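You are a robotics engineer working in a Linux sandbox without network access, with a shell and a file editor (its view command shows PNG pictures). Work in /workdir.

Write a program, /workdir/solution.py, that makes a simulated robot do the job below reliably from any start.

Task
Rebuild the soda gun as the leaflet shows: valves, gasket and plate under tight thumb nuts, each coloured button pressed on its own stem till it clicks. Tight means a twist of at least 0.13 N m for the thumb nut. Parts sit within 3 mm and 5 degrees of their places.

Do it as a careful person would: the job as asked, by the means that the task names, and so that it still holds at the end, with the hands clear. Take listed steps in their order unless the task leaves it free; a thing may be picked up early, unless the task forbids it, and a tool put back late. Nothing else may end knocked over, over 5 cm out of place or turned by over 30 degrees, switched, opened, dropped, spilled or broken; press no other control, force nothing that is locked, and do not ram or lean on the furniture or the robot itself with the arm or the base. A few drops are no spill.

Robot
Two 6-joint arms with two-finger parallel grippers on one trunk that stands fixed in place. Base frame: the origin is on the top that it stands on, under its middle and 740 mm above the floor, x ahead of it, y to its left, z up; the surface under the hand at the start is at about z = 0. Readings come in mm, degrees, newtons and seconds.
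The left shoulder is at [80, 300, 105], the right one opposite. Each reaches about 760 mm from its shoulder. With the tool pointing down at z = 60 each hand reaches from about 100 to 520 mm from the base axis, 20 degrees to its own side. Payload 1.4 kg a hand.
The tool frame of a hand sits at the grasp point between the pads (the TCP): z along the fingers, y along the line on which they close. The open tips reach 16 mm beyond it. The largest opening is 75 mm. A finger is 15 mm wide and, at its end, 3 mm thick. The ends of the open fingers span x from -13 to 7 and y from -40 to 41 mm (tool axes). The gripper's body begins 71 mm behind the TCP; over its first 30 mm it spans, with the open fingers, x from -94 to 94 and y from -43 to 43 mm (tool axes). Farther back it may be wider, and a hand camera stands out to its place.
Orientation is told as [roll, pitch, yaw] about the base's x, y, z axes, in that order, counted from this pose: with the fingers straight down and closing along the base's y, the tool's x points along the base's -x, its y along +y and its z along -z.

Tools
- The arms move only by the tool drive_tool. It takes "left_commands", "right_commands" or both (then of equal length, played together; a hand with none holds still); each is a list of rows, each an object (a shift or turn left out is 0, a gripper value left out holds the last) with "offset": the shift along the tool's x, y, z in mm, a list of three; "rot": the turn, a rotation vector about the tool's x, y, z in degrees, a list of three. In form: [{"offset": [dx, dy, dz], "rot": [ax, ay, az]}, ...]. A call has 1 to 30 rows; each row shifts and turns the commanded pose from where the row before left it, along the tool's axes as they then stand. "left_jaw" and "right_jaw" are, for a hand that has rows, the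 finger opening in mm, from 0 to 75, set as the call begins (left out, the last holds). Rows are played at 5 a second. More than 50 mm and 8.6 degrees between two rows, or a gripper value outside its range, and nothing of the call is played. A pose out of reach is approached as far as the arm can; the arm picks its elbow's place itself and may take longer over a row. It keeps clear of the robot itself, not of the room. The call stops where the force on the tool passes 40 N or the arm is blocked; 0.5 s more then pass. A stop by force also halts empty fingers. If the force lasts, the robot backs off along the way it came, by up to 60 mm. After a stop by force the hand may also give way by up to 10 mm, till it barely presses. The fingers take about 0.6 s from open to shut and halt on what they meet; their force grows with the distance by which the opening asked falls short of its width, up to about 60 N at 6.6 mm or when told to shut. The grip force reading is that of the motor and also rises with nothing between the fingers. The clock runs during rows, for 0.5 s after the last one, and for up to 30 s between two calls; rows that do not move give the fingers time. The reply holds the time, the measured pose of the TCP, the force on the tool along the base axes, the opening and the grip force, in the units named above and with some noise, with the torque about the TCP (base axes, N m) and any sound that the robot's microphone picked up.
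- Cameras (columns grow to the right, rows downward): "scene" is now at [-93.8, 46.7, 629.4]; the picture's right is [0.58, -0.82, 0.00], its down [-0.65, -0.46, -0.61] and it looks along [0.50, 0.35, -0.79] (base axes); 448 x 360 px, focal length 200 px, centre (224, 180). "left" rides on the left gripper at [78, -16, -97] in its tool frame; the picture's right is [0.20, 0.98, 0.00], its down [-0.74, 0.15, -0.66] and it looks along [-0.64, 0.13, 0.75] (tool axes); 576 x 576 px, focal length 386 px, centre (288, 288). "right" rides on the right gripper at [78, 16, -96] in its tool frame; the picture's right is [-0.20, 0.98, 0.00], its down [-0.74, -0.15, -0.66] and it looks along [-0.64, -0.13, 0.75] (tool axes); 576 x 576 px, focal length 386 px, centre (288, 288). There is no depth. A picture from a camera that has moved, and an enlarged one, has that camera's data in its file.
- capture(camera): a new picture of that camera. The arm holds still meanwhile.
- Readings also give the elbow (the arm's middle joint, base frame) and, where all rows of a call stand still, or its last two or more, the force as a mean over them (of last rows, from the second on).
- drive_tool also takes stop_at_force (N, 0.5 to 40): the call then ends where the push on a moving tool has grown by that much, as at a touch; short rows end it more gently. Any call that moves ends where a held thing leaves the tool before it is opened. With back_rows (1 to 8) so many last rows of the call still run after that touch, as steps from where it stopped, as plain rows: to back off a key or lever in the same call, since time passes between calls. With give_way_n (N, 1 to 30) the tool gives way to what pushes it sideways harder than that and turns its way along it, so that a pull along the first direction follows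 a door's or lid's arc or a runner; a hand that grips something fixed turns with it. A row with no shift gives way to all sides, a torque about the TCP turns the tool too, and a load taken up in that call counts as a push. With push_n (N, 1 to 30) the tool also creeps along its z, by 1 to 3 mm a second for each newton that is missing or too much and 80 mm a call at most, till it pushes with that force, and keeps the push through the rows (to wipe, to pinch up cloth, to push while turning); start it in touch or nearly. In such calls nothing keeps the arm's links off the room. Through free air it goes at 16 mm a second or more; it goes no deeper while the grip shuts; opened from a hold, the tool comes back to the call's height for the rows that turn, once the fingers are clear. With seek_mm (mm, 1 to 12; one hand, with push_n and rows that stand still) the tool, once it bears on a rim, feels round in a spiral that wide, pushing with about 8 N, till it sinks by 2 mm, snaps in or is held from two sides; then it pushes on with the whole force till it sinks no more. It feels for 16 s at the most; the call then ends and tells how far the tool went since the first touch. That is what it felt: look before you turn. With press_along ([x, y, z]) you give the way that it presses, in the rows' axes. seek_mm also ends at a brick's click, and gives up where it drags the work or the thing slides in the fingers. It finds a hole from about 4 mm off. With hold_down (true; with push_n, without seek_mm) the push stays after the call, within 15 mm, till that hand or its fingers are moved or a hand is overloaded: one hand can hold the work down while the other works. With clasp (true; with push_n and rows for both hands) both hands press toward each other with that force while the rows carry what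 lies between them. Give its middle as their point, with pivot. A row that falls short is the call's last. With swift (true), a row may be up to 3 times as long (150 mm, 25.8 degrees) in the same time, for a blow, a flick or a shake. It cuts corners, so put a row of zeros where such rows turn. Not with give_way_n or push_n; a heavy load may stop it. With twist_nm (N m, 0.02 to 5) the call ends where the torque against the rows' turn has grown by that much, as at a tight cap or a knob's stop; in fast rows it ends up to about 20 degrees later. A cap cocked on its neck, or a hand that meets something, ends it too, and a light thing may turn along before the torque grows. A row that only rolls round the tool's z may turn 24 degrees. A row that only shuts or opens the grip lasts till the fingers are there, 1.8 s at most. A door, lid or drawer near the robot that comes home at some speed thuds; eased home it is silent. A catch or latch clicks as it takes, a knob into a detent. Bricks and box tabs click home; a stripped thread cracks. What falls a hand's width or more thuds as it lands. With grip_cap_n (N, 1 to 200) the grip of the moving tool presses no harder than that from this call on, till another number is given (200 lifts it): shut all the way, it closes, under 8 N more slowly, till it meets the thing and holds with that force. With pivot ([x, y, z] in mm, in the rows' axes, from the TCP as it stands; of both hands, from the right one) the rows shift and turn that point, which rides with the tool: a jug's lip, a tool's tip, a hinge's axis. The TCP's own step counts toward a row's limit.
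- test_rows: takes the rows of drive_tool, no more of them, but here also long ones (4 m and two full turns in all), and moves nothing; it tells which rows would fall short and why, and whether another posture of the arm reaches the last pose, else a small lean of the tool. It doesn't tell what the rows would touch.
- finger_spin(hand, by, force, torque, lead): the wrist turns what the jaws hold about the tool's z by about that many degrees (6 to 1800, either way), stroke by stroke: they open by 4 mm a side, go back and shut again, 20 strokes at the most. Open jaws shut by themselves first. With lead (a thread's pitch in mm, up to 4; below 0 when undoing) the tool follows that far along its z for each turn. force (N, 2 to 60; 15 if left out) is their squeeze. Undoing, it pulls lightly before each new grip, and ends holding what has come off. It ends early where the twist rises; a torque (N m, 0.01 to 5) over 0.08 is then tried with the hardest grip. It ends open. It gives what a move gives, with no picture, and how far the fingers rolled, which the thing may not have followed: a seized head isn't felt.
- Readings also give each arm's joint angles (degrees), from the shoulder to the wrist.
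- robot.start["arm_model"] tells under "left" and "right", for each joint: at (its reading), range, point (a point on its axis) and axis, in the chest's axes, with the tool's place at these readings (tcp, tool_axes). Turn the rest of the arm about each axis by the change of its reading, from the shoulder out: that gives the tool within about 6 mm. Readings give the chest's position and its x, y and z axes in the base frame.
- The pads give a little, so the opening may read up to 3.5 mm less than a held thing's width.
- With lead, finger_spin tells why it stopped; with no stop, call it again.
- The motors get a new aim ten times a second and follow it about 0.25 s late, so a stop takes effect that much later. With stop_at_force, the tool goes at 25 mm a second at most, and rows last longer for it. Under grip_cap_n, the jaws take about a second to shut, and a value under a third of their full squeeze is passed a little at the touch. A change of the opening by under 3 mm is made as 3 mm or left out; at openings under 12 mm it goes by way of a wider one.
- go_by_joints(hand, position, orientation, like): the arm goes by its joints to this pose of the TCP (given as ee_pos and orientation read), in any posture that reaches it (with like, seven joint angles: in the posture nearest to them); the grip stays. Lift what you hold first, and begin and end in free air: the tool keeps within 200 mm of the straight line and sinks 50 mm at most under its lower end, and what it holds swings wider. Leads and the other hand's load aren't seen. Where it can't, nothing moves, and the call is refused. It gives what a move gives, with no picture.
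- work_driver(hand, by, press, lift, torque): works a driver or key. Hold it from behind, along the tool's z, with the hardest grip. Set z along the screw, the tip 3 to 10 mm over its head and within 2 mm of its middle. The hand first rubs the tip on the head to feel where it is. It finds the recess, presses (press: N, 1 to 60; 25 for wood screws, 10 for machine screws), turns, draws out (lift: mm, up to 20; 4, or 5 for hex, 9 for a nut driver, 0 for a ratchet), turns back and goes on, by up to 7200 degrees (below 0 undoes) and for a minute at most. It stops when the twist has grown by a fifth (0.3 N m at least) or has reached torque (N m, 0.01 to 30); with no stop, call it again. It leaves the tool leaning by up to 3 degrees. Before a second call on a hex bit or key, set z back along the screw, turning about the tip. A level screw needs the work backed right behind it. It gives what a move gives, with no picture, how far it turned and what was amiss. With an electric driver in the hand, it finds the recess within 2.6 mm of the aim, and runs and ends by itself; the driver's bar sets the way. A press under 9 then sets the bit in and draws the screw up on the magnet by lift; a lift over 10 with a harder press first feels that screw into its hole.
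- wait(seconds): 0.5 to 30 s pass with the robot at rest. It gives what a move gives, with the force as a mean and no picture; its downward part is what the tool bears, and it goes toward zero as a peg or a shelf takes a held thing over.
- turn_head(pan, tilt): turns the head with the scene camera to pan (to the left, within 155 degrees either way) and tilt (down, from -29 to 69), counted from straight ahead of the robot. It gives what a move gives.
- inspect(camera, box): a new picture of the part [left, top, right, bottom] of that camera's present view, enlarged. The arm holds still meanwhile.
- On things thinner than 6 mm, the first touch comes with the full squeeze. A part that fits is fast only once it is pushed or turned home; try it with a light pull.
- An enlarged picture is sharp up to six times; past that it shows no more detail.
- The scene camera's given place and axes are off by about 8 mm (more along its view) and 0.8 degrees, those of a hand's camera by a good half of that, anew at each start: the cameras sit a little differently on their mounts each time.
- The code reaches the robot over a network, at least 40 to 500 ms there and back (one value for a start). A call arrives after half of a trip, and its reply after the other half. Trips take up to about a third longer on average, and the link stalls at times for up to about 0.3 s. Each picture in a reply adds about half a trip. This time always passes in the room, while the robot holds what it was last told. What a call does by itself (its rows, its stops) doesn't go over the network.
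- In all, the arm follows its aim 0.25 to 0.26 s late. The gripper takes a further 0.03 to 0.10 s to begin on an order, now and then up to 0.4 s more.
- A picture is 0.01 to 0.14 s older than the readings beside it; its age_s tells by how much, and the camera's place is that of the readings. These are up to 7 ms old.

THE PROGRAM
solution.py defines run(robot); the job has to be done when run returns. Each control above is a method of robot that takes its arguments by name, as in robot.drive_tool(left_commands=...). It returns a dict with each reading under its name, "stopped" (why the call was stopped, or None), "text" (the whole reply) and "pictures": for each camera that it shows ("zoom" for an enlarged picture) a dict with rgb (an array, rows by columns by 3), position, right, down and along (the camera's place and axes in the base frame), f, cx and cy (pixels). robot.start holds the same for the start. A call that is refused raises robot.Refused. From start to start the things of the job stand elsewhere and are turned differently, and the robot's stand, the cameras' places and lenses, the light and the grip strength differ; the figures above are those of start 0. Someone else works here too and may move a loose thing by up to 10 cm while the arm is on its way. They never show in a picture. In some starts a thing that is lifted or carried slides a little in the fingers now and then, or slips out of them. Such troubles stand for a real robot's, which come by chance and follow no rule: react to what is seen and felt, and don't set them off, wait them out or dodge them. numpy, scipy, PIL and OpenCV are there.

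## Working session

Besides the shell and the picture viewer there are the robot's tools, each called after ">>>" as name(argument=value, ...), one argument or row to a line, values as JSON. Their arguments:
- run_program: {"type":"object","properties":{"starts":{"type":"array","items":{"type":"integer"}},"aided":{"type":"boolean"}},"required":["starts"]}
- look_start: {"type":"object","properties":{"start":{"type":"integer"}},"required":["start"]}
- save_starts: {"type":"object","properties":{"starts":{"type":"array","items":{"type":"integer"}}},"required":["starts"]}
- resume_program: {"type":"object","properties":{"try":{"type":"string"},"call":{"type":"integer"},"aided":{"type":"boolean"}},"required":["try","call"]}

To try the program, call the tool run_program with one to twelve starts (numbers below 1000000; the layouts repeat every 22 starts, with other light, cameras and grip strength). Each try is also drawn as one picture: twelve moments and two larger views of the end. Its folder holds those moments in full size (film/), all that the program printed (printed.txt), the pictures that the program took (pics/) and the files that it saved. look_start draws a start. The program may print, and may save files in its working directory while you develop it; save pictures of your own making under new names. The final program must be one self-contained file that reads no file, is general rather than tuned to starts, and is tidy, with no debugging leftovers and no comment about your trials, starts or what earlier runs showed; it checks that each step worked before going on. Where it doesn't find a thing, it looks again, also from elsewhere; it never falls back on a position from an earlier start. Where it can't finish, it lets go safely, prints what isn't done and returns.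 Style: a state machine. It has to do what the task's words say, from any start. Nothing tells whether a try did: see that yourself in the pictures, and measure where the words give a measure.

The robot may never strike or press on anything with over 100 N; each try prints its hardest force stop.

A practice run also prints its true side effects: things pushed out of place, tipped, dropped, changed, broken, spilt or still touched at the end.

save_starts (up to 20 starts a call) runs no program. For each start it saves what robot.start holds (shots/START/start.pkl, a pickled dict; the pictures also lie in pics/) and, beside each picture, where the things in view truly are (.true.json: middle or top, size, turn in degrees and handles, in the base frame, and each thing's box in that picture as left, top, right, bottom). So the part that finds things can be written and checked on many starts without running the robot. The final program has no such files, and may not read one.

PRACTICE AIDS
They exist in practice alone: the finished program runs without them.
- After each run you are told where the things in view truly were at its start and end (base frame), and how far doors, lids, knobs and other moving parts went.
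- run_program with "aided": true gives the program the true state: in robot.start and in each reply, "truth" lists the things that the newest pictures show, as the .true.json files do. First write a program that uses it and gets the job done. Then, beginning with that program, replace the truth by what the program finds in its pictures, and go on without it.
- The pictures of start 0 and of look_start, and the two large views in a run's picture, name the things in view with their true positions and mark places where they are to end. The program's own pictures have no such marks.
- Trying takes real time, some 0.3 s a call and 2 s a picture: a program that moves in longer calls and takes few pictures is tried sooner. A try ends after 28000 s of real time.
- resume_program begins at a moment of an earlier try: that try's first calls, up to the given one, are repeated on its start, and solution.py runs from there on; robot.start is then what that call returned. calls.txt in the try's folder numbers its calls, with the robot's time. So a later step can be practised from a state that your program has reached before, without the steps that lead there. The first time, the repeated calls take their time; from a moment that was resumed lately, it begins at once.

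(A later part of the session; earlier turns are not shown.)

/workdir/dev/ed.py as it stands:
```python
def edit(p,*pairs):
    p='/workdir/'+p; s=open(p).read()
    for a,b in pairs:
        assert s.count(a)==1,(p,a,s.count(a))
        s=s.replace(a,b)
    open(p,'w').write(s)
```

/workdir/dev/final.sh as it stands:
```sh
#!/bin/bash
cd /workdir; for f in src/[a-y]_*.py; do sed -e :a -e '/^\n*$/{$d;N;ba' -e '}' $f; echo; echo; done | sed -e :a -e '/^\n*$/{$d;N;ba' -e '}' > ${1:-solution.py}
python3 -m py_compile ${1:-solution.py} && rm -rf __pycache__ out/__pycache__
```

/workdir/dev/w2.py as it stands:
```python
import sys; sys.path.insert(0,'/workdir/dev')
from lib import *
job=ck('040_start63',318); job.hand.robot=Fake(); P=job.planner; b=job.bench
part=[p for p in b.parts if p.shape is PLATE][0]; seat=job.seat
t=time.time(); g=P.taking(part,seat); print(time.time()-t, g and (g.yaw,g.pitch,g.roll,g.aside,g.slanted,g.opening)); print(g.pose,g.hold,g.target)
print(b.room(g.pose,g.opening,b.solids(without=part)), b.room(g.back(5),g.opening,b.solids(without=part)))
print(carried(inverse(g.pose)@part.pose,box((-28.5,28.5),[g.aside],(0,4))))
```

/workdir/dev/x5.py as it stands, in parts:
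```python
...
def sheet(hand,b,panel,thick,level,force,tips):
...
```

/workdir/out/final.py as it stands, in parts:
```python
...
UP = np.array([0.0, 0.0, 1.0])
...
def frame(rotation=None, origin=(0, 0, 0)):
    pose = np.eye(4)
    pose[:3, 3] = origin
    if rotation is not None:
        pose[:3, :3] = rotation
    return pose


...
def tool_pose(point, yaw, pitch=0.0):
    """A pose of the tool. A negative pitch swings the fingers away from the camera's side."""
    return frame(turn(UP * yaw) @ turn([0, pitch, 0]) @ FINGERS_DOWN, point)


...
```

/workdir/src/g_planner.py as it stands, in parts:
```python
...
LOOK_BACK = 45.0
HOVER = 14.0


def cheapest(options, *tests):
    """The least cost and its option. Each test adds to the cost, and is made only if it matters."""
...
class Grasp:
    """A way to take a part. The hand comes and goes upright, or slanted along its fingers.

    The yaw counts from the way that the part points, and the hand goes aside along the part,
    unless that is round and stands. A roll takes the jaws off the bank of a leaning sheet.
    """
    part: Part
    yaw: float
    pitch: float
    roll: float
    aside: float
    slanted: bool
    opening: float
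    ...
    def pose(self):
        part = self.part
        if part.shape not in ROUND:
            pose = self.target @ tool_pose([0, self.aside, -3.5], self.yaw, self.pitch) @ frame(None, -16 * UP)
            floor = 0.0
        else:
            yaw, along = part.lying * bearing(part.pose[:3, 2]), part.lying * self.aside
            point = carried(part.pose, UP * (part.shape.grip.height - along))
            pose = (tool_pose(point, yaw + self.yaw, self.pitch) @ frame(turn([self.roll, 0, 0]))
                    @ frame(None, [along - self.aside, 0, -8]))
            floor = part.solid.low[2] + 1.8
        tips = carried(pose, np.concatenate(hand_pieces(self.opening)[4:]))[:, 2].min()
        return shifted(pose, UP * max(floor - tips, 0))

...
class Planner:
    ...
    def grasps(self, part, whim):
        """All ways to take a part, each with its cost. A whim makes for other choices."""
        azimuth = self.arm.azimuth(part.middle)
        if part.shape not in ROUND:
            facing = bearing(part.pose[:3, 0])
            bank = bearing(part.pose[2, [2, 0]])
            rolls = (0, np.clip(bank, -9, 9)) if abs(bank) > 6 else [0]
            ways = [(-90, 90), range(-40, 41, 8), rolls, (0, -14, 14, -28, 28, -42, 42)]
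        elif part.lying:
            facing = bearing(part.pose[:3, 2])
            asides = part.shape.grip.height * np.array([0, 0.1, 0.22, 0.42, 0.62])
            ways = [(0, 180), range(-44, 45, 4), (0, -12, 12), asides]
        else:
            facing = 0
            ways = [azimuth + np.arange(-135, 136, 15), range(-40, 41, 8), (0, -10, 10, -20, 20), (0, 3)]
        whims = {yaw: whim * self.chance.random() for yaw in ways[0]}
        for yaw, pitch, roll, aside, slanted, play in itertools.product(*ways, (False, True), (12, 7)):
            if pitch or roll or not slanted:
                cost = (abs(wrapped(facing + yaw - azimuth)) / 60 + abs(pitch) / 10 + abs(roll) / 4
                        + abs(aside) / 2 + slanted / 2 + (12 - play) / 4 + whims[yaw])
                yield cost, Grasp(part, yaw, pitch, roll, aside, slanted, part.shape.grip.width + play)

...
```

View /workdir/out/a.png

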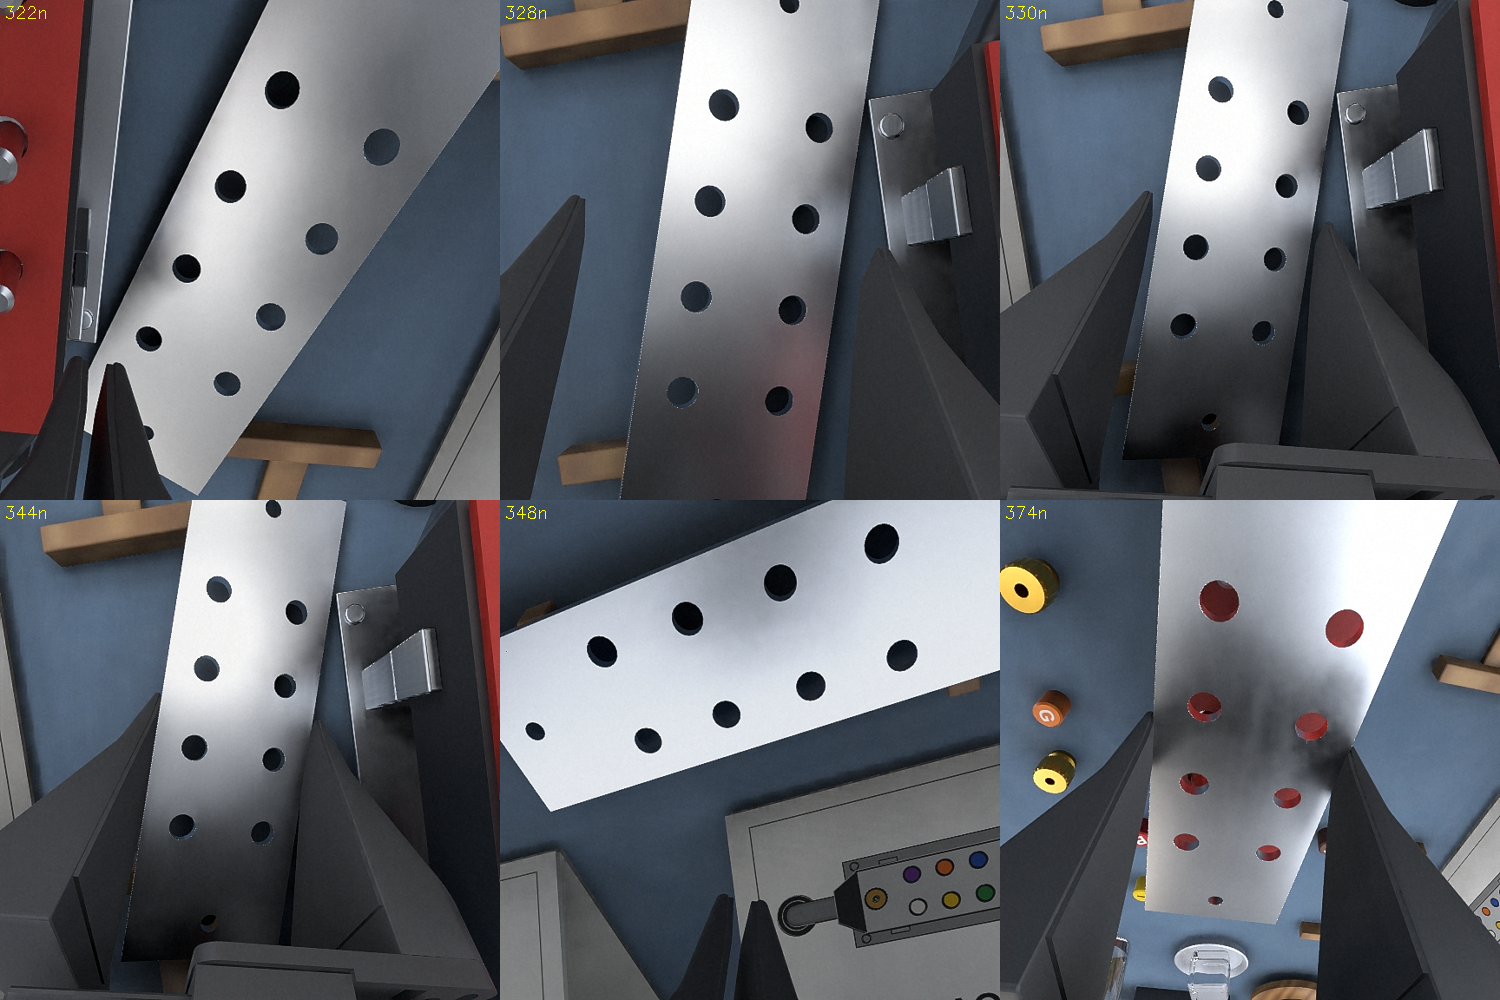

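```bash
cd /workdir/dev && export OMP_NUM_THREADS=1 && PYTHONPATH=. python3 - <<'E'
from ed import edit
edit('src/g_planner.py',
('''            pose = self.target @ tool_pose([0, self.aside, -3.5], self.yaw, self.pitch) @ frame(None, -16 * UP)
            floor = 0.0
''','''            pose = (self.target @ tool_pose([0, self.aside, -3.5], self.yaw, self.pitch)
                    @ frame(None, -16 * UP))
            floor = 0.0
'''),
('''HOVER = 14.0
''','''HOVER = 14.0
# How far the jaws may be rolled off a sheet's plane without flipping it over as they shut.
SHEET_ROLL = 9.0
'''),
("np.clip(bank, -9, 9)","np.clip(bank, -SHEET_ROLL, SHEET_ROLL)"),
("unless that is round and stands. A roll takes the jaws off the bank of a leaning sheet.","unless that is round and stands. On a sheet that lies aslant, a roll sets the jaws more level."))
E
cd ..; python3 dev/w2.py 2>/dev/null | head -1; dev/final.sh out/final.py; python3 dev/lint.py; dev/final.sh; diff out/final_035.py solution.py; sed -n 1,40p solution.py
```

```text
4.674565315246582 (90, 40, np.float64(9.0), 0, False, 64)
2191 lines; >100: 69 >110: 0 max 110
161a162,164
>     # The room that the robot keeps around the hand, as balls in the tool's frame: middle and radius.
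>     HAND_BALLS = [(-82, -3, -84, 47), (-20, 3, -77, 45), (83, -20, -112, 15), (-30, 1, -148, 34)]
>     FINGER_BALLS = [(-1, -2, 3, 18), (-17, -3, -46, 37)]
256c259
<     def leeway(self, joints):
---
>     def leeway(self, joints, opening):
259,263c262,271
<         skin, gaps = carried(pose, hand_points(20)[0][::12]), []
<         for start, end, radius in ((points[1], points[2], 40), (self.foot, self.foot + 100 * UP, 62)):
<             shares = np.clip((skin - start) @ (end - start) / length(end - start) ** 2, 0, 1)
<             gaps.append(length(skin - start - np.outer(shares, end - start)).min() - radius)
<         return min(gaps)
---
>         balls = np.array(self.HAND_BALLS + [(x, side * (opening / 2 + y), z, radius)
>                                             for x, y, z, radius in self.FINGER_BALLS for side in (-1, 1)])
>         upper_arm = (points[1], points[2], 47)
>         column = (self.foot, self.foot + 105 * UP, 35)
>         foot_plate = (self.foot + [4, -71, 44], self.foot + [4, 71, 44], 34)
>         middles, gaps = carried(pose, balls[:, :3]), []
>         for start, end, radius in (upper_arm, column, foot_plate):
>             shares = np.clip((middles - start) @ (end - start) / length(end - start) ** 2, 0, 1)
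>             gaps.append(length(middles - start - np.outer(shares, end - start)) - balls[:, 3] - radius)
>         return np.min(gaps)
1601a1610,1611
> # How far the jaws may be rolled off a sheet's plane without flipping it over as they shut.
> SHEET_ROLL = 9.0
1641c1651
<     unless that is round and stands.
---
>     unless that is round and stands. On a sheet that lies aslant, a roll sets the jaws more level.
1650a1661,1673
>     @property
>     def askew(self):
>         """Whether a sheet will be held with one edge higher than the other."""
>         return self.part.shape not in ROUND and self.roll != 0
> 
>     @property
>     def target(self):
>         """The part's pose as the jaws take it: a sheet that is askew counts by its lower edge."""
>         if not self.askew:
>             return self.part.pose
>         drop = self.part.shape.grip.width / 2 * abs(np.sin(np.radians(self.roll)))
>         return self.part.pose @ frame(turn([0, self.roll, 0])) @ frame(None, -drop * UP)
> 
1655c1678,1679
<             pose = part.pose @ tool_pose([0, self.aside, -3.5], self.yaw, self.pitch) @ frame(None, -16 * UP)
---
>             pose = (self.target @ tool_pose([0, self.aside, -3.5], self.yaw, self.pitch)
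>                     @ frame(None, -16 * UP))
1668c1692
<         return squeezed(self.part.shape, inverse(self.pose) @ self.part.pose)
---
>         return squeezed(self.part.shape, inverse(self.pose) @ self.target)
1682c1706
<     def awkwardness(self, pose):
---
>     def awkwardness(self, pose, opening=30):
1687c1711
<         leeway = self.arm.leeway(joints)
---
>         leeway = self.arm.leeway(joints, opening)
1689,1690c1713,1714
<             leeway = min(leeway, self.arm.leeway(self.arm.links(joints)))
<         return max(10 - leeway, 0) / 4 + max(45 - joints[2], 0) / 8 if leeway > -10 else np.inf
---
>             leeway = min(leeway, self.arm.leeway(self.arm.links(joints), opening))
>         return max(10 - leeway, 0) ** 2 / 20 + max(45 - joints[2], 0) / 8 if leeway > -10 else np.inf
1719c1743,1744
<         Near its own arm the robot is also asked about the way that the hand will truly take.
---
>         Near its own arm, the robot is also asked about the way that the hand will truly take.
>         A doubt about that makes the way a last resort.
1725,1728c1750
<         paths = [path]
<         if self.arm.leeway(path[-1]) < 45:
<             paths.append(path[:-7] + [self.arm.links(joints) for joints in path[-7:]])
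<         self.refusals = 0 if all(map(self.hand.allows, paths)) else self.refusals + 1
---
>         self.refusals = 0 if self.hand.allows(path) else self.refusals + 1
1731c1753,1757
<         return np.inf if self.refusals else 0
---
>         if self.refusals:
>             return np.inf
>         near = self.arm.leeway(path[-1], self.hand.opening) < 45
>         true_path = path[:-7] + [self.arm.links(joints) for joints in path[-7:]]
>         return 12 if near and not self.hand.allows(true_path) else 0
1787c1813,1815
<             ways = [(-90, 90), range(-24, 25, 8), [0], (0, -14, 14, -28, 28)]
---
>             bank = bearing(part.pose[2, [2, 0]])
>             rolls = (0, np.clip(bank, -SHEET_ROLL, SHEET_ROLL)) if abs(bank) > 6 else [0]
>             ways = [(-90, 90), range(-40, 41, 8), rolls, (0, -14, 14, -28, 28, -42, 42)]
1805c1833
<         places, known = self.places_on(part.shape, seat.pose) + self.spare_places(part, others), {}
---
>         on_seat, spare, known = self.places_on(part.shape, seat.pose), self.spare_places(part, others), {}
1817c1845
<             key = round(lean_of(grasp.hold)), *grasp.hold[:3, 3].round()
---
>             key = grasp.askew, round(lean_of(grasp.hold)), *grasp.hold[:3, 3].round()
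1818a1847
>                 places = spare if grasp.askew else on_seat + spare
1822,1823c1851,1852
<         return cheapest(self.grasps(part, whim), lambda grasp: self.awkwardness(grasp.pose),
<                         lambda grasp: self.awkwardness(grasp.back(LOOK_BACK)),
---
>         return cheapest(self.grasps(part, whim), lambda grasp: self.awkwardness(grasp.pose, grasp.opening),
>                         lambda grasp: self.awkwardness(grasp.back(LOOK_BACK), grasp.opening),
1958c1987
<         self.hold = squeezed(self.part.shape, inverse(hand.pose) @ self.part.pose)
---
>         self.hold = squeezed(self.part.shape, inverse(hand.pose) @ grasp.target)
1970c1999
<         if self.goal is None or self.misses >= len(self.OFFSETS):
---
>         if self.goal is None or self.grasp.askew or self.misses >= len(self.OFFSETS):
2085c2114
<             if not hand.move(stroke(170), twist_nm=0.25):
---
>             if not hand.move(stroke(150), twist_nm=0.25):
"""Rebuilds the soda gun with the left arm: valves, gasket, plate, thumb nuts and buttons.

Lengths are in mm, angles in degrees and poses are 4 x 4 matrices. The arm's readings are some
millimetres and degrees off, so the program first calibrates arm and hand camera on the holes of
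the gun, the gasket and the plate. All places are then told in that calibrated frame, in which
the table is the plane z = 0.
"""
import heapq
import itertools
from contextlib import suppress
from dataclasses import dataclass, replace
from functools import cache, cached_property

import cv2
import numpy as np
from numpy.lib.stride_tricks import sliding_window_view
from scipy import ndimage
from scipy.optimize import least_squares
from scipy.spatial import ConvexHull
from scipy.spatial.transform import Rotation

# ---------------------------------------------------------------------------------- geometry

UP = np.array([0.0, 0.0, 1.0])
FINGERS_DOWN = np.diag([-1.0, 1.0, -1.0])


def turn(vector):
    """The rotation matrix of a rotation vector."""
    return cv2.Rodrigues(np.radians(np.array(vector, float)))[0]


def turn_of(rotation):
    """The rotation vector of a rotation matrix."""
    return Rotation.from_matrix(rotation).as_rotvec(degrees=True)


def frame(rotation=None, origin=(0, 0, 0)):
    pose = np.eye(4)
    pose[:3, 3] = origin
```

>>> run_program(
  starts=[212,213,214,215,216,217,218,219,220,221,222,223],
  aided=false,
)

```text
start 212: the program ran to its end; ended at 1510 s after 803 calls; force stops 0; side effects: none; picture: runs/044_start212/film.png
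truly, at the start (base frame, mm): valve spool middle [512.0, 526.0, 19.0], turned 25.0 degrees; valve spool middle [487.0, 483.0, 19.0], turned -42.0 degrees; valve spool middle [410.0, 312.0, 19.0], turned -102.0 degrees; gun gasket middle [470.0, 326.0, 13.0], turned -87.0 degrees; button plate middle [483.0, 82.0, 14.0], turned -92.0 degrees; thumb nut middle [135.0, 219.0, 10.0], turned -100.0 degrees; yellow button middle [471.0, 204.0, 7.0], turned -145.0 degrees; red button middle [490.0, 447.0, 7.0], turned -178.0 degrees; bar torch middle [398.0, -389.0, 54.0], turned -30.0 degrees; snuffer lid middle [475.0, -245.0, 35.0], turned -90.0 degrees; serving slate middle [360.0, -225.0, 9.0], turned -90.0 degrees; gasket rest middle [470.0, 326.0, 6.0], turned -87.0 degrees; brass chimney middle [255.0, -255.0, 14.0], turned -90.0 degrees; soda gun leaflet middle [629.0, 280.0, 133.0], turned -90.0 degrees; rim seal middle [255.0, -155.0, 6.0], turned -90.0 degrees; smoke top middle [475.0, -105.0, 18.0], turned -90.0 degrees
truly, at the end (base frame, mm): valve spool middle [375.0, 294.0, 65.0], turned 51.0 degrees; valve spool middle [375.0, 266.0, 65.0], turned -57.0 degrees; valve spool middle [375.0, 238.0, 65.0], turned 151.0 degrees; valve spool middle [375.0, 322.0, 65.0], turned 1.0 degrees; gun gasket middle [359.0, 281.0, 67.0], turned -90.0 degrees; button plate middle [359.0, 279.0, 70.0], turned 90.0 degrees; thumb nut middle [360.0, 356.0, 82.0], turned 61.0 degrees; thumb nut middle [360.0, 204.0, 82.0], turned -152.0 degrees; brown button middle [375.0, 322.0, 83.0], turned -87.0 degrees; green button middle [375.0, 294.0, 83.0], turned -133.0 degrees; yellow button middle [375.0, 266.0, 83.0], turned -93.0 degrees; white button middle [375.0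, 238.0, 83.0], turned -66.0 degrees; red button middle [345.0, 322.0, 83.0], turned -88.0 degrees; blue button middle [345.0, 294.0, 83.0], turned -6.0 degrees; bar torch middle [398.0, -389.0, 54.0], turned -30.0 degrees; snuffer lid middle [475.0, -245.0, 35.0], turned -90.0 degrees
The valve is in place.
The valve is in place.
The valve is in place.
The valve is in place.
Setback: the valve has not gone in.
Setback: the valve has not gone in.
The valve is in place.
The valve is in place.
The valve is in place.
The valve is in place.
The gasket is in place.
The plate is in place.
The thumb nut is tight with 0.33 N m.
The thumb nut is in place.
The thumb nut is tight with 0.30 N m.
The thumb nut is in place.
The white button is in place.
The yellow button is in place.
Setback: the green button is not where it was.
The green button is in place.
The brown button is in place.
The purple button is in place.
The orange button is in place.
The blue button is in place.
The red button is in place.
The soda gun is rebuilt.

start 213: the program ran to its end; ended at 1363 s after 792 calls; force stops 0; side effects: none; picture: runs/044_start213/film.png
truly, at the start (base frame, mm): valve spool middle [171.0, 554.0, 19.0], turned -58.0 degrees; valve spool middle [380.0, 611.0, 19.0], turned 58.0 degrees; gun gasket middle [482.0, 336.0, 13.0], turned -91.0 degrees; button plate middle [482.0, 82.0, 14.0], turned -92.0 degrees; thumb nut middle [172.0, 137.0, 10.0], turned 100.0 degrees; thumb nut middle [279.0, 292.0, 10.0], turned 28.0 degrees; white button middle [297.0, 603.0, 7.0], turned -73.0 degrees; orange button middle [410.0, 571.0, 7.0], turned -98.0 degrees; bar torch middle [398.0, -389.0, 54.0], turned -30.0 degrees; snuffer lid middle [475.0,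 -245.0, 35.0], turned -90.0 degrees; serving slate middle [360.0, -225.0, 9.0], turned -90.0 degrees; brass chimney middle [255.0, -255.0, 14.0], turned -90.0 degrees; rim seal middle [255.0, -155.0, 6.0], turned -90.0 degrees; smoke top middle [475.0, -105.0, 18.0], turned -90.0 degrees; smoker leaflet middle [629.0, -225.0, 133.0], turned -90.0 degrees; valve holder middle [370.0, 495.0, 9.0], turned -90.0 degrees
truly, at the end (base frame, mm): valve spool middle [375.0, 322.0, 65.0], turned -13.0 degrees; gun gasket middle [359.0, 280.0, 67.0], turned 90.0 degrees; button plate middle [359.0, 280.0, 70.0], turned 90.0 degrees; thumb nut middle [360.0, 204.0, 82.0], turned 102.0 degrees; thumb nut middle [360.0, 356.0, 82.0], turned 94.0 degrees; brown button middle [375.0, 322.0, 83.0], turned 71.0 degrees; green button middle [375.0, 294.0, 83.0], turned 159.0 degrees; yellow button middle [375.0, 266.0, 83.0], turned -21.0 degrees; white button middle [375.0, 238.0, 83.0], turned -132.0 degrees; red button middle [345.0, 322.0, 83.0], turned 125.0 degrees; blue button middle [345.0, 294.0, 83.0], turned 21.0 degrees; bar torch middle [398.0, -389.0, 54.0], turned -30.0 degrees; snuffer lid middle [475.0, -245.0, 35.0], turned -90.0 degrees; serving slate middle [360.0, -225.0, 9.0], turned -90.0 degrees; brass chimney middle [255.0, -255.0, 14.0], turned -90.0 degrees; rim seal middle [255.0, -155.0, 6.0], turned -90.0 degrees
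The valve is in place.
The valve is in place.
The valve is in place.
The valve is in place.
The valve is in place.
The valve is in place.
The valve is in place.
The valve is in place.
The gasket is in place.
The plate is in place.
The thumb nut is tight with 0.33 N m.
The thumb nut is in place.
The thumb nut is tight with 0.30 N m.
The thumb nut is in place.
The white button is in place.
The yellow button is in place.
The green button is in place.
The brown button is in place.
The purple button is in place.
The orange button is in place.
The blue button is in place.
The red button is in place.
The soda gun is rebuilt.

start 214: the program ran to its end; ended at 1359 s after 816 calls; force stops 0; side effects: none; picture: runs/044_start214/film.png
truly, at the start (base frame, mm): valve spool middle [374.0, 554.0, 19.0], turned -161.0 degrees; valve spool middle [353.0, 645.0, 19.0], turned 154.0 degrees; gun gasket middle [452.0, 347.0, 13.0], turned -86.0 degrees; button plate middle [479.0, 136.0, 14.0], turned -85.0 degrees; thumb nut middle [174.0, 274.0, 10.0], turned -31.0 degrees; thumb nut middle [226.0, 126.0, 10.0], turned 70.0 degrees; green button middle [515.0, 535.0, 7.0], turned -171.0 degrees; white button middle [431.0, 604.0, 7.0], turned 66.0 degrees; bar torch middle [398.0, -389.0, 54.0], turned -30.0 degrees; snuffer lid middle [475.0, -245.0, 35.0], turned -90.0 degrees; serving slate middle [360.0, -225.0, 9.0], turned -90.0 degrees; brass chimney middle [255.0, -255.0, 14.0], turned -90.0 degrees; rim seal middle [255.0, -155.0, 6.0], turned -90.0 degrees; smoke top middle [475.0, -105.0, 18.0], turned -90.0 degrees; smoker leaflet middle [629.0, -225.0, 133.0], turned -90.0 degrees; valve holder middle [370.0, 495.0, 9.0], turned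 -90.0 degrees
truly, at the end (base frame, mm): gun gasket middle [360.0, 280.0, 67.0], turned 90.0 degrees; button plate middle [360.0, 280.0, 70.0], turned -90.0 degrees; thumb nut middle [360.0, 356.0, 82.0], turned -68.0 degrees; thumb nut middle [360.0, 204.0, 82.0], turned 65.0 degrees; brown button middle [375.0, 322.0, 83.0], turned 119.0 degrees; green button middle [375.0, 294.0, 83.0], turned 162.0 degrees; red button middle [345.0, 322.0, 83.0], turned -163.0 degrees; blue button middle [345.0, 294.0, 83.0], turned -44.0 degrees; bar torch middle [398.0, -389.0, 54.0], turned -30.0 degrees; snuffer lid middle [475.0, -245.0, 35.0], turned -90.0 degrees; serving slate middle [360.0, -225.0, 9.0], turned -90.0 degrees; brass chimney middle [255.0, -255.0, 14.0], turned -90.0 degrees; rim seal middle [255.0, -155.0, 6.0], turned -90.0 degrees; smoke top middle [475.0, -105.0, 18.0], turned -90.0 degrees; smoker leaflet middle [629.0, -225.0, 133.0], turned -90.0 degrees; gasket rest middle [451.0, 347.0, 6.0], turned -86.0 degrees
The valve is in place.
The valve is in place.
The valve is in place.
The valve is in place.
The valve is in place.
The valve is in place.
The valve is in place.
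The valve is in place.
The gasket is in place.
The plate is in place.
The thumb nut is tight with 0.31 N m.
The thumb nut is in place.
The thumb nut is tight with 0.34 N m.
The thumb nut is in place.
The white button is in place.
The yellow button is in place.
The green button is in place.
The brown button is in place.
The purple button is in place.
The orange button is in place.
The blue button is in place.
The red button is in place.
The soda gun is rebuilt.

start 215: the program ran to its end; ended at 2465 s after 1203 calls; force stops 0; side effects: none; picture: runs/044_start215/film.png
truly, at the start (base frame, mm): valve spool middle [365.0, 360.0, 19.0], turned 93.0 degrees; valve spool middle [372.0, 230.0, 5.0], turned 91.0 degrees; gun gasket middle [416.0, 330.0, 13.0], turned -89.0 degrees; button plate middle [419.0, 134.0, 14.0], turned -86.0 degrees; thumb nut middle [105.0, 136.0, 10.0], turned -153.0 degrees; snuffer lid middle [425.0, -245.0, 35.0], turned -90.0 degrees; gasket rest middle [416.0, 330.0, 6.0], turned -89.0 degrees; bar torch middle [348.0, -389.0, 54.0], turned -30.0 degrees; serving slate middle [310.0, -225.0, 9.0], turned -90.0 degrees; soda gun leaflet middle [579.0, 280.0, 133.0], turned -90.0 degrees; smoker leaflet middle [579.0, -225.0, 133.0], turned -90.0 degrees; plate rest middle [419.0, 134.0, 6.0], turned -86.0 degrees; smoke top middle [425.0, -105.0, 18.0], turned -90.0 degrees; brass chimney middle [205.0, -255.0, 14.0], turned -90.0 degrees; valve holder middle [337.0, 498.0, 9.0], turned -94.0 degrees; rim seal middle [205.0, -155.0, 6.0], turned -90.0 degrees
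truly, at the end (base frame, mm): gun gasket middle [310.0, 279.0, 67.0], turned 90.0 degrees; button plate middle [310.0, 279.0, 70.0], turned -90.0 degrees; thumb nut middle [310.0, 204.0, 82.0], turned -121.0 degrees; thumb nut middle [310.0, 356.0, 82.0], turned 137.0 degrees; brown button middle [325.0, 322.0, 83.0], turned 103.0 degrees; green button middle [325.0, 294.0, 83.0], turned -112.0 degrees; red button middle [295.0, 322.0, 83.0], turned 163.0 degrees; blue button middle [295.0, 294.0, 83.0], turned 68.0 degrees; snuffer lid middle [425.0, -245.0, 35.0], turned -90.0 degrees; bar torch middle [348.0, -389.0, 54.0], turned -30.0 degrees; serving slate middle [310.0, -225.0, 9.0], turned -90.0 degrees; smoker leaflet middle [579.0, -225.0, 133.0], turned -90.0 degrees; smoke top middle [425.0, -105.0, 18.0], turned -90.0 degrees; gasket rest middle [416.0, 330.0, 6.0], turned -89.0 degrees; brass chimney middle [205.0, -255.0, 14.0], turned -90.0 degrees; valve holder middle [337.0, 498.0, 9.0], turned -94.0 degrees
Setback: the valve has not gone in.
The valve is in place.
The valve is in place.
The valve is in place.
The valve is in place.
The valve is in place.
The valve is in place.
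The valve is in place.
Setback: the valve has not gone in.
Setback: the valve has not gone in.
Setback: the valve has not gone in.
Setback: the valve has not gone in.
The valve is in place.
The gasket is in place.
The plate is in place.
The thumb nut is tight with 0.30 N m.
The thumb nut is in place.
Setback: the thumb nut is not where it was.
Setback: the arm was held up on its way.
Setback: the arm was held up on its way.
Setback: something is in the hand's way.
Setback: the arm was held up on its way.
Setback: the arm was held up on its way.
Setback: the robot refuses all ways from here.
Setback: the arm was held up on its way.
Setback: the arm was held up on its way.
Setback: the arm was held up on its way.
Setback: the arm was held up on its way.
The thumb nut is tight with 0.31 N m.
The thumb nut is in place.
The white button is in place.
The yellow button is in place.
The green button is in place.
The brown button is in place.
The purple button is in place.
The orange button is in place.
The blue button is in place.
The red button is in place.
The soda gun is rebuilt.

start 216: the program ran to its end; ended at 1275 s after 778 calls; force stops 0; side effects: none; picture: runs/044_start216/film.png
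truly, at the start (base frame, mm): valve spool middle [414.0, 301.0, 19.0], turned -98.0 degrees; valve spool middle [411.0, 425.0, 19.0], turned -174.0 degrees; gun gasket middle [475.0, 340.0, 13.0], turned -90.0 degrees; button plate middle [458.0, 125.0, 14.0], turned -103.0 degrees; thumb nut middle [178.0, 107.0, 10.0], turned 105.0 degrees; thumb nut middle [117.0, 66.0, 10.0], turned 68.0 degrees; bar torch middle [398.0, -389.0, 54.0], turned -30.0 degrees; gasket rest middle [475.0, 340.0, 6.0], turned -90.0 degrees; snuffer lid middle [475.0, -245.0, 35.0], turned -90.0 degrees; serving slate middle [360.0, -225.0, 9.0], turned -90.0 degrees; brass chimney middle [255.0, -255.0, 14.0], turned -90.0 degrees; plate rest middle [458.0, 125.0, 6.0], turned -103.0 degrees; soda gun leaflet middle [624.0, 275.0, 133.0], turned -92.0 degrees; valve holder middle [370.0, 495.0, 9.0], turned -90.0 degrees; smoke top middle [475.0, -105.0, 18.0], turned -90.0 degrees; smoker leaflet middle [629.0, -225.0, 133.0], turned -90.0 degrees
truly, at the end (base frame, mm): gun gasket middle [360.0, 280.0, 67.0], turned 90.0 degrees; button plate middle [360.0, 280.0, 70.0], turned -90.0 degrees; thumb nut middle [360.0, 356.0, 82.0], turned 142.0 degrees; thumb nut middle [360.0, 204.0, 82.0], turned 90.0 degrees; brown button middle [375.0, 322.0, 83.0], turned -57.0 degrees; green button middle [375.0, 294.0, 83.0], turned 144.0 degrees; red button middle [345.0, 322.0, 83.0], turned -71.0 degrees; blue button middle [345.0, 294.0, 83.0], turned 174.0 degrees; bar torch middle [398.0, -389.0, 54.0], turned -30.0 degrees; snuffer lid middle [475.0, -245.0, 35.0], turned -90.0 degrees; serving slate middle [360.0, -225.0, 9.0], turned -90.0 degrees; brass chimney middle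 [255.0, -255.0, 14.0], turned -90.0 degrees; smoke top middle [475.0, -105.0, 18.0], turned -90.0 degrees; smoker leaflet middle [629.0, -225.0, 133.0], turned -90.0 degrees; rim seal middle [255.0, -155.0, 6.0], turned -90.0 degrees; valve holder middle [370.0, 495.0, 9.0], turned -90.0 degrees
The valve is in place.
The valve is in place.
The valve is in place.
The valve is in place.
The valve is in place.
The valve is in place.
The valve is in place.
The valve is in place.
The gasket is in place.
The plate is in place.
The thumb nut is tight with 0.30 N m.
The thumb nut is in place.
The thumb nut is tight with 0.35 N m.
The thumb nut is in place.
The white button is in place.
The yellow button is in place.
The green button is in place.
The brown button is in place.
The purple button is in place.
The orange button is in place.
The blue button is in place.
The red button is in place.
The soda gun is rebuilt.

start 217: the program ran to its end; ended at 1309 s after 766 calls; force stops 0; side effects: none; picture: runs/044_start217/film.png
truly, at the start (base frame, mm): valve spool middle [159.0, 561.0, 19.0], turned 85.0 degrees; valve spool middle [203.0, 563.0, 19.0], turned -118.0 degrees; valve spool middle [291.0, 605.0, 19.0], turned 148.0 degrees; valve spool middle [288.0, 575.0, 19.0], turned 54.0 degrees; valve spool middle [340.0, 564.0, 19.0], turned -90.0 degrees; gun gasket middle [432.0, 342.0, 13.0], turned -90.0 degrees; button plate middle [428.0, 88.0, 14.0], turned -88.0 degrees; thumb nut middle [209.0, 176.0, 10.0], turned -170.0 degrees; thumb nut middle [210.0, 282.0, 10.0], turned 3.0 degrees; snuffer lid middle [425.0, -245.0, 35.0], turned -90.0 degrees; bar torch middle [348.0, -389.0, 54.0], turned -30.0 degrees; serving slate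 middle [310.0, -225.0, 9.0], turned -90.0 degrees; smoker leaflet middle [579.0, -225.0, 133.0], turned -90.0 degrees; valve holder middle [320.0, 495.0, 9.0], turned -90.0 degrees; smoke top middle [425.0, -105.0, 18.0], turned -90.0 degrees; brass chimney middle [205.0, -255.0, 14.0], turned -90.0 degrees
truly, at the end (base frame, mm): gun gasket middle [310.0, 279.0, 67.0], turned 90.0 degrees; button plate middle [310.0, 279.0, 70.0], turned -90.0 degrees; thumb nut middle [310.0, 356.0, 82.0], turned -153.0 degrees; thumb nut middle [310.0, 204.0, 82.0], turned 28.0 degrees; brown button middle [325.0, 322.0, 83.0], turned -161.0 degrees; green button middle [325.0, 294.0, 83.0], turned -83.0 degrees; red button middle [295.0, 322.0, 83.0], turned -69.0 degrees; blue button middle [295.0, 294.0, 83.0], turned 13.0 degrees; snuffer lid middle [425.0, -245.0, 35.0], turned -90.0 degrees; bar torch middle [348.0, -389.0, 54.0], turned -30.0 degrees; serving slate middle [310.0, -225.0, 9.0], turned -90.0 degrees; smoker leaflet middle [579.0, -225.0, 133.0], turned -90.0 degrees; smoke top middle [425.0, -105.0, 18.0], turned -90.0 degrees; brass chimney middle [205.0, -255.0, 14.0], turned -90.0 degrees; gasket rest middle [432.0, 342.0, 6.0], turned -90.0 degrees; valve holder middle [320.0, 495.0, 9.0], turned -90.0 degrees
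The valve is in place.
The valve is in place.
The valve is in place.
The valve is in place.
The valve is in place.
The valve is in place.
The valve is in place.
The valve is in place.
The gasket is in place.
The plate is in place.
The thumb nut is tight with 0.31 N m.
The thumb nut is in place.
The thumb nut is tight with 0.32 N m.
The thumb nut is in place.
The white button is in place.
The yellow button is in place.
The green button is in place.
The brown button is in place.
The purple button is in place.
Setback: the orange button is not where it was.
The orange button is in place.
The blue button is in place.
The red button is in place.
The soda gun is rebuilt.

start 218: the program ran to its end; ended at 1462 s after 811 calls; force stops 0; side effects: none; picture: runs/044_start218/film.png
truly, at the start (base frame, mm): gun gasket middle [475.0, 340.0, 13.0], turned -90.0 degrees; button plate middle [449.0, 129.0, 14.0], turned -92.0 degrees; thumb nut middle [416.0, 316.0, 10.0], turned -92.0 degrees; bar torch middle [398.0, -389.0, 54.0], turned -30.0 degrees; snuffer lid middle [475.0, -245.0, 35.0], turned -90.0 degrees; serving slate middle [360.0, -225.0, 9.0], turned -90.0 degrees; gasket rest middle [475.0, 340.0, 6.0], turned -90.0 degrees; brass chimney middle [255.0, -255.0, 14.0], turned -90.0 degrees; plate rest middle [449.0, 129.0, 6.0], turned -92.0 degrees; soda gun leaflet middle [625.0, 293.0, 133.0], turned -92.0 degrees; valve holder middle [370.0, 495.0, 9.0], turned -90.0 degrees; smoke top middle [475.0, -105.0, 18.0], turned -90.0 degrees; rim seal middle [255.0, -155.0, 6.0], turned -90.0 degrees; smoker leaflet middle [629.0, -225.0, 133.0], turned -90.0 degrees; ice block middle [380.0, -45.0, 22.0], turned -78.0 degrees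; ice dish middle [380.0, -45.0, 5.0], turned -90.0 degrees
truly, at the end (base frame, mm): gun gasket middle [359.0, 280.0, 67.0], turned 90.0 degrees; button plate middle [360.0, 281.0, 70.0], turned -90.0 degrees; thumb nut middle [360.0, 356.0, 82.0], turned -4.0 degrees; brown button middle [375.0, 322.0, 83.0], turned 46.0 degrees; green button middle [375.0, 294.0, 83.0], turned 119.0 degrees; red button middle [345.0, 322.0, 83.0], turned -15.0 degrees; blue button middle [345.0, 294.0, 83.0], turned -27.0 degrees; bar torch middle [398.0, -389.0, 54.0], turned -30.0 degrees; snuffer lid middle [475.0, -245.0, 35.0], turned -90.0 degrees; serving slate middle [360.0, -225.0, 9.0], turned -90.0 degrees; brass chimney middle [255.0, -255.0, 14.0], turned -90.0 degrees; smoke top middle [475.0, -105.0, 18.0], turned -90.0 degrees; rim seal middle [255.0, -155.0, 6.0], turned -90.0 degrees; smoker leaflet middle [629.0, -225.0, 133.0], turned -90.0 degrees; gasket rest middle [475.0, 340.0, 6.0], turned -90.0 degrees; valve holder middle [370.0, 495.0, 9.0], turned -90.0 degrees
The valve is in place.
The valve is in place.
The valve is in place.
The valve is in place.
The valve is in place.
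The valve is in place.
The valve is in place.
The valve is in place.
The gasket is in place.
Setback: the plate has not gone in.
The plate is in place.
The thumb nut is tight with 0.39 N m.
The thumb nut is in place.
The thumb nut is tight with 0.32 N m.
The thumb nut is in place.
The white button is in place.
The yellow button is in place.
The green button is in place.
The brown button is in place.
The purple button is in place.
The orange button is in place.
The blue button is in place.
The red button is in place.
The soda gun is rebuilt.

start 219: the program ran to its end; ended at 1405 s after 783 calls; force stops 0; side effects: none; picture: runs/044_start219/film.png
truly, at the start (base frame, mm): valve spool middle [509.0, 611.0, 19.0], turned 89.0 degrees; valve spool middle [234.0, 482.0, 19.0], turned -15.0 degrees; gun gasket middle [475.0, 340.0, 13.0], turned -90.0 degrees; button plate middle [467.0, 114.0, 14.0], turned -93.0 degrees; thumb nut middle [221.0, 135.0, 10.0], turned 115.0 degrees; bar torch middle [398.0, -389.0, 54.0], turned -30.0 degrees; snuffer lid middle [475.0, -245.0, 35.0], turned -90.0 degrees; serving slate middle [360.0, -225.0, 9.0], turned -90.0 degrees; brass chimney middle [255.0, -255.0, 14.0], turned -90.0 degrees; rim seal middle [255.0, -155.0, 6.0], turned -90.0 degrees; smoke top middle [475.0, -105.0, 18.0], turned -90.0 degrees; smoker leaflet middle [629.0, -225.0, 133.0], turned -90.0 degrees; valve holder middle [370.0, 495.0, 9.0], turned -90.0 degrees; ice block middle [380.0, -45.0, 22.0], turned -78.0 degrees; ice dish middle [380.0, -45.0, 5.0], turned -90.0 degrees; rocks glass middle [270.0, -45.0, 42.0], turned -90.0 degrees
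truly, at the end (base frame, mm): valve spool middle [375.0, 322.0, 65.0], turned 168.0 degrees; gun gasket middle [360.0, 280.0, 67.0], turned 90.0 degrees; button plate middle [360.0, 280.0, 70.0], turned -90.0 degrees; thumb nut middle [360.0, 356.0, 82.0], turned 121.0 degrees; thumb nut middle [360.0, 204.0, 82.0], turned 107.0 degrees; brown button middle [375.0, 322.0, 83.0], turned -144.0 degrees; green button middle [375.0, 294.0, 83.0], turned -2.0 degrees; red button middle [345.0, 322.0, 83.0], turned 115.0 degrees; blue button middle [345.0, 294.0, 83.0], turned 45.0 degrees; bar torch middle [398.0, -389.0, 54.0], turned -30.0 degrees; snuffer lid middle [475.0, -245.0, 35.0], turned -90.0 degrees; serving slate middle [360.0, -225.0, 9.0], turned -90.0 degrees; brass chimney middle [255.0, -255.0, 14.0], turned -90.0 degrees; rim seal middle [255.0, -155.0, 6.0], turned -90.0 degrees; smoke top middle [475.0, -105.0, 18.0], turned -90.0 degrees; smoker leaflet middle [629.0, -225.0, 133.0], turned -90.0 degrees
The valve is in place.
The valve is in place.
The valve is in place.
The valve is in place.
The valve is in place.
The valve is in place.
The valve is in place.
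The valve is in place.
The gasket is in place.
The plate is in place.
The thumb nut is tight with 0.36 N m.
The thumb nut is in place.
The thumb nut is tight with 0.35 N m.
The thumb nut is in place.
The white button is in place.
The yellow button is in place.
The green button is in place.
The brown button is in place.
The purple button is in place.
The orange button is in place.
The blue button is in place.
The red button is in place.
The soda gun is rebuilt.

start 220: the program ran to its end; ended at 1374 s after 802 calls; force stops 0; side effects: none; picture: runs/044_start220/film.png
truly, at the start (base frame, mm): valve spool middle [417.0, 306.0, 19.0], turned 62.0 degrees; valve spool middle [502.0, 554.0, 19.0], turned 111.0 degrees; valve spool middle [485.0, 513.0, 19.0], turned -64.0 degrees; gun gasket middle [475.0, 329.0, 13.0], turned -89.0 degrees; button plate middle [458.0, 100.0, 14.0], turned -87.0 degrees; bar torch middle [398.0, -389.0, 54.0], turned -30.0 degrees; snuffer lid middle [475.0, -245.0, 35.0], turned -90.0 degrees; gasket rest middle [475.0, 329.0, 6.0], turned -89.0 degrees; serving slate middle [360.0, -225.0, 9.0], turned -90.0 degrees; brass chimney middle [255.0, -255.0, 14.0], turned -90.0 degrees; valve holder middle [370.0, 495.0, 9.0], turned -90.0 degrees; rim seal middle [255.0, -155.0, 6.0], turned -90.0 degrees; soda gun leaflet middle [632.0, 274.0, 133.0], turned -90.0 degrees; smoke top middle [475.0, -105.0, 18.0], turned -90.0 degrees; plate rest middle [458.0, 100.0, 6.0], turned -87.0 degrees; smoker leaflet middle [629.0, -225.0, 133.0], turned -90.0 degrees
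truly, at the end (base frame, mm): valve spool middle [375.0, 322.0, 65.0], turned 50.0 degrees; gun gasket middle [360.0, 279.0, 67.0], turned 90.0 degrees; button plate middle [360.0, 279.0, 70.0], turned 90.0 degrees; thumb nut middle [360.0, 356.0, 82.0], turned 83.0 degrees; brown button middle [375.0, 322.0, 83.0], turned 117.0 degrees; green button middle [375.0, 294.0, 83.0], turned 165.0 degrees; red button middle [345.0, 322.0, 83.0], turned 46.0 degrees; blue button middle [345.0, 294.0, 83.0], turned 23.0 degrees; bar torch middle [398.0, -389.0, 54.0], turned -30.0 degrees; snuffer lid middle [475.0, -245.0, 35.0], turned -90.0 degrees; serving slate middle [360.0, -225.0, 9.0], turned -90.0 degrees; brass chimney middle [255.0, -255.0, 14.0], turned -90.0 degrees; rim seal middle [255.0, -155.0, 6.0], turned -90.0 degrees; smoke top middle [475.0, -105.0, 18.0], turned -90.0 degrees; smoker leaflet middle [629.0, -225.0, 133.0], turned -90.0 degrees; gasket rest middle [475.0, 329.0, 6.0], turned -89.0 degrees
The valve is in place.
The valve is in place.
The valve is in place.
The valve is in place.
The valve is in place.
The valve is in place.
The valve is in place.
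The valve is in place.
The gasket is in place.
The plate is in place.
The thumb nut is tight with 0.36 N m.
The thumb nut is in place.
The thumb nut is tight with 0.32 N m.
The thumb nut is in place.
The white button is in place.
The yellow button is in place.
The green button is in place.
The brown button is in place.
The purple button is in place.
The orange button is in place.
The blue button is in place.
The red button is in place.
The soda gun is rebuilt.

start 221: the program ran to its end; ended at 1367 s after 803 calls; force stops 0; side effects: none; picture: runs/044_start221/film.png
truly, at the start (base frame, mm): valve spool middle [480.0, 454.0, 19.0], turned 5.0 degrees; gun gasket middle [466.0, 322.0, 13.0], turned -85.0 degrees; button plate middle [472.0, 72.0, 14.0], turned -92.0 degrees; thumb nut middle [290.0, 245.0, 10.0], turned -110.0 degrees; thumb nut middle [234.0, 273.0, 10.0], turned -50.0 degrees; green button middle [443.0, 205.0, 7.0], turned -11.0 degrees; bar torch middle [398.0, -389.0, 54.0], turned -30.0 degrees; gasket rest middle [466.0, 322.0, 6.0], turned -85.0 degrees; snuffer lid middle [475.0, -245.0, 35.0], turned -90.0 degrees; serving slate middle [360.0, -225.0, 9.0], turned -90.0 degrees; brass chimney middle [255.0, -255.0, 14.0], turned -90.0 degrees; soda gun leaflet middle [624.0, 281.0, 133.0], turned -89.0 degrees; valve holder middle [370.0, 495.0, 9.0], turned -90.0 degrees; rim seal middle [255.0, -155.0, 6.0], turned -90.0 degrees; smoke top middle [475.0, -105.0, 18.0], turned -90.0 degrees; smoker leaflet middle [629.0, -225.0, 133.0], turned -90.0 degrees
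truly, at the end (base frame, mm): valve spool middle [375.0, 322.0, 65.0], turned 172.0 degrees; valve spool middle [345.0, 322.0, 65.0], turned -11.0 degrees; gun gasket middle [359.0, 280.0, 67.0], turned -90.0 degrees; button plate middle [359.0, 280.0, 70.0], turned -90.0 degrees; thumb nut middle [360.0, 356.0, 82.0], turned 0.0 degrees; thumb nut middle [360.0, 204.0, 82.0], turned -53.0 degrees; brown button middle [375.0, 322.0, 83.0], turned -106.0 degrees; green button middle [375.0, 294.0, 83.0], turned 2.0 degrees; red button middle [345.0, 322.0, 83.0], turned 99.0 degrees; blue button middle [345.0, 294.0, 83.0], turned -68.0 degrees; bar torch middle [398.0, -389.0, 54.0], turned -30.0 degrees; snuffer lid middle [475.0, -245.0, 35.0], turned -90.0 degrees; serving slate middle [360.0, -225.0, 9.0], turned -90.0 degrees; brass chimney middle [255.0, -255.0, 14.0], turned -90.0 degrees; rim seal middle [255.0, -155.0, 6.0], turned -90.0 degrees; smoke top middle [475.0, -105.0, 18.0], turned -90.0 degrees
The valve is in place.
The valve is in place.
The valve is in place.
The valve is in place.
The valve is in place.
The valve is in place.
The valve is in place.
The valve is in place.
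The gasket is in place.
The plate is in place.
The thumb nut is tight with 0.30 N m.
The thumb nut is in place.
The thumb nut is tight with 0.39 N m.
The thumb nut is in place.
The white button is in place.
The yellow button is in place.
The green button is in place.
The brown button is in place.
The purple button is in place.
The orange button is in place.
The blue button is in place.
The red button is in place.
The soda gun is rebuilt.

start 222: the program ran to its end; ended at 1382 s after 769 calls; force stops 0; side effects: none; picture: runs/044_start222/film.png
truly, at the start (base frame, mm): valve spool middle [425.0, 409.0, 19.0], turned 112.0 degrees; valve spool middle [502.0, 499.0, 19.0], turned 169.0 degrees; gun gasket middle [480.0, 310.0, 13.0], turned -89.0 degrees; button plate middle [477.0, 89.0, 14.0], turned -83.0 degrees; thumb nut middle [119.0, 55.0, 10.0], turned 78.0 degrees; bar torch middle [398.0, -389.0, 54.0], turned -30.0 degrees; snuffer lid middle [475.0, -245.0, 35.0], turned -90.0 degrees; serving slate middle [360.0, -225.0, 9.0], turned -90.0 degrees; gasket rest middle [480.0, 310.0, 6.0], turned -89.0 degrees; brass chimney middle [255.0, -255.0, 14.0], turned -90.0 degrees; valve holder middle [370.0, 495.0, 9.0], turned -90.0 degrees; soda gun leaflet middle [629.0, 280.0, 133.0], turned -90.0 degrees; rim seal middle [255.0, -155.0, 6.0], turned -90.0 degrees; smoke top middle [475.0, -105.0, 18.0], turned -90.0 degrees; smoker leaflet middle [629.0, -225.0, 133.0], turned -90.0 degrees; plate rest middle [477.0, 89.0, 6.0], turned -83.0 degrees
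truly, at the end (base frame, mm): valve spool middle [375.0, 322.0, 65.0], turned 70.0 degrees; gun gasket middle [360.0, 280.0, 67.0], turned 90.0 degrees; button plate middle [359.0, 281.0, 70.0], turned -90.0 degrees; thumb nut middle [360.0, 204.0, 82.0], turned 99.0 degrees; thumb nut middle [360.0, 356.0, 82.0], turned 38.0 degrees; brown button middle [375.0, 322.0, 83.0], turned 37.0 degrees; green button middle [375.0, 294.0, 83.0], turned 128.0 degrees; red button middle [345.0, 322.0, 83.0], turned -50.0 degrees; blue button middle [345.0, 294.0, 83.0], turned -28.0 degrees; bar torch middle [398.0, -389.0, 54.0], turned -30.0 degrees; snuffer lid middle [475.0, -245.0, 35.0], turned -90.0 degrees; serving slate middle [360.0, -225.0, 9.0], turned -90.0 degrees; brass chimney middle [255.0, -255.0, 14.0], turned -90.0 degrees; rim seal middle [255.0, -155.0, 6.0], turned -90.0 degrees; smoke top middle [475.0, -105.0, 18.0], turned -90.0 degrees; smoker leaflet middle [629.0, -225.0, 133.0], turned -90.0 degrees
The valve is in place.
The valve is in place.
The valve is in place.
The valve is in place.
The valve is in place.
The valve is in place.
The valve is in place.
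The valve is in place.
The gasket is in place.
The plate is in place.
The thumb nut is tight with 0.36 N m.
The thumb nut is in place.
The thumb nut is tight with 0.38 N m.
The thumb nut is in place.
The white button is in place.
The yellow button is in place.
The green button is in place.
The brown button is in place.
The purple button is in place.
The orange button is in place.
The blue button is in place.
The red button is in place.
The soda gun is rebuilt.

start 223: the program ran to its end; ended at 1438 s after 820 calls; force stops 0; side effects: none; picture: runs/044_start223/film.png
truly, at the start (base frame, mm): valve spool middle [416.0, 425.0, 19.0], turned 40.0 degrees; valve spool middle [543.0, 533.0, 19.0], turned -34.0 degrees; valve spool middle [414.0, 244.0, 19.0], turned -18.0 degrees; gun gasket middle [473.0, 326.0, 13.0], turned -91.0 degrees; button plate middle [475.0, 130.0, 14.0], turned -90.0 degrees; thumb nut middle [147.0, 207.0, 10.0], turned -41.0 degrees; thumb nut middle [212.0, 181.0, 10.0], turned 179.0 degrees; green button middle [499.0, 556.0, 7.0], turned 156.0 degrees; bar torch middle [398.0, -389.0, 54.0], turned -30.0 degrees; snuffer lid middle [475.0, -245.0, 35.0], turned -90.0 degrees; gasket rest middle [473.0, 326.0, 6.0], turned -91.0 degrees; serving slate middle [360.0, -225.0, 9.0], turned -90.0 degrees; brass chimney middle [255.0, -255.0, 14.0], turned -90.0 degrees; plate rest middle [475.0, 130.0, 6.0], turned -90.0 degrees; soda gun leaflet middle [625.0, 283.0, 133.0], turned -88.0 degrees; valve holder middle [370.0, 495.0, 9.0], turned -90.0 degrees
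truly, at the end (base frame, mm): gun gasket middle [359.0, 280.0, 67.0], turned 90.0 degrees; button plate middle [360.0, 279.0, 70.0], turned -90.0 degrees; thumb nut middle [360.0, 204.0, 82.0], turned -95.0 degrees; thumb nut middle [360.0, 356.0, 82.0], turned -161.0 degrees; brown button middle [375.0, 322.0, 83.0], turned 11.0 degrees; green button middle [375.0, 294.0, 83.0], turned 56.0 degrees; red button middle [345.0, 322.0, 83.0], turned -60.0 degrees; blue button middle [345.0, 294.0, 83.0], turned -116.0 degrees; bar torch middle [398.0, -389.0, 54.0], turned -30.0 degrees; snuffer lid middle [475.0, -245.0, 35.0], turned -90.0 degrees; serving slate middle [360.0, -225.0, 9.0], turned -90.0 degrees; brass chimney middle [255.0, -255.0, 14.0], turned -90.0 degrees; rim seal middle [255.0, -155.0, 6.0], turned -90.0 degrees; smoke top middle [475.0, -105.0, 18.0], turned -90.0 degrees; smoker leaflet middle [629.0, -225.0, 133.0], turned -90.0 degrees; valve holder middle [370.0, 495.0, 9.0], turned -90.0 degrees
The valve is in place.
The valve is in place.
The valve is in place.
The valve is in place.
The valve is in place.
The valve is in place.
The valve is in place.
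The valve is in place.
The gasket is in place.
The plate is in place.
The thumb nut is tight with 0.32 N m.
The thumb nut is in place.
The thumb nut is tight with 0.31 N m.
The thumb nut is in place.
The white button is in place.
The yellow button is in place.
Setback: the jaws have not caught the part.
Setback: the green button is not where it was.
The green button is in place.
The brown button is in place.
The purple button is in place.
The orange button is in place.
The blue button is in place.
The red button is in place.
The soda gun is rebuilt.
```

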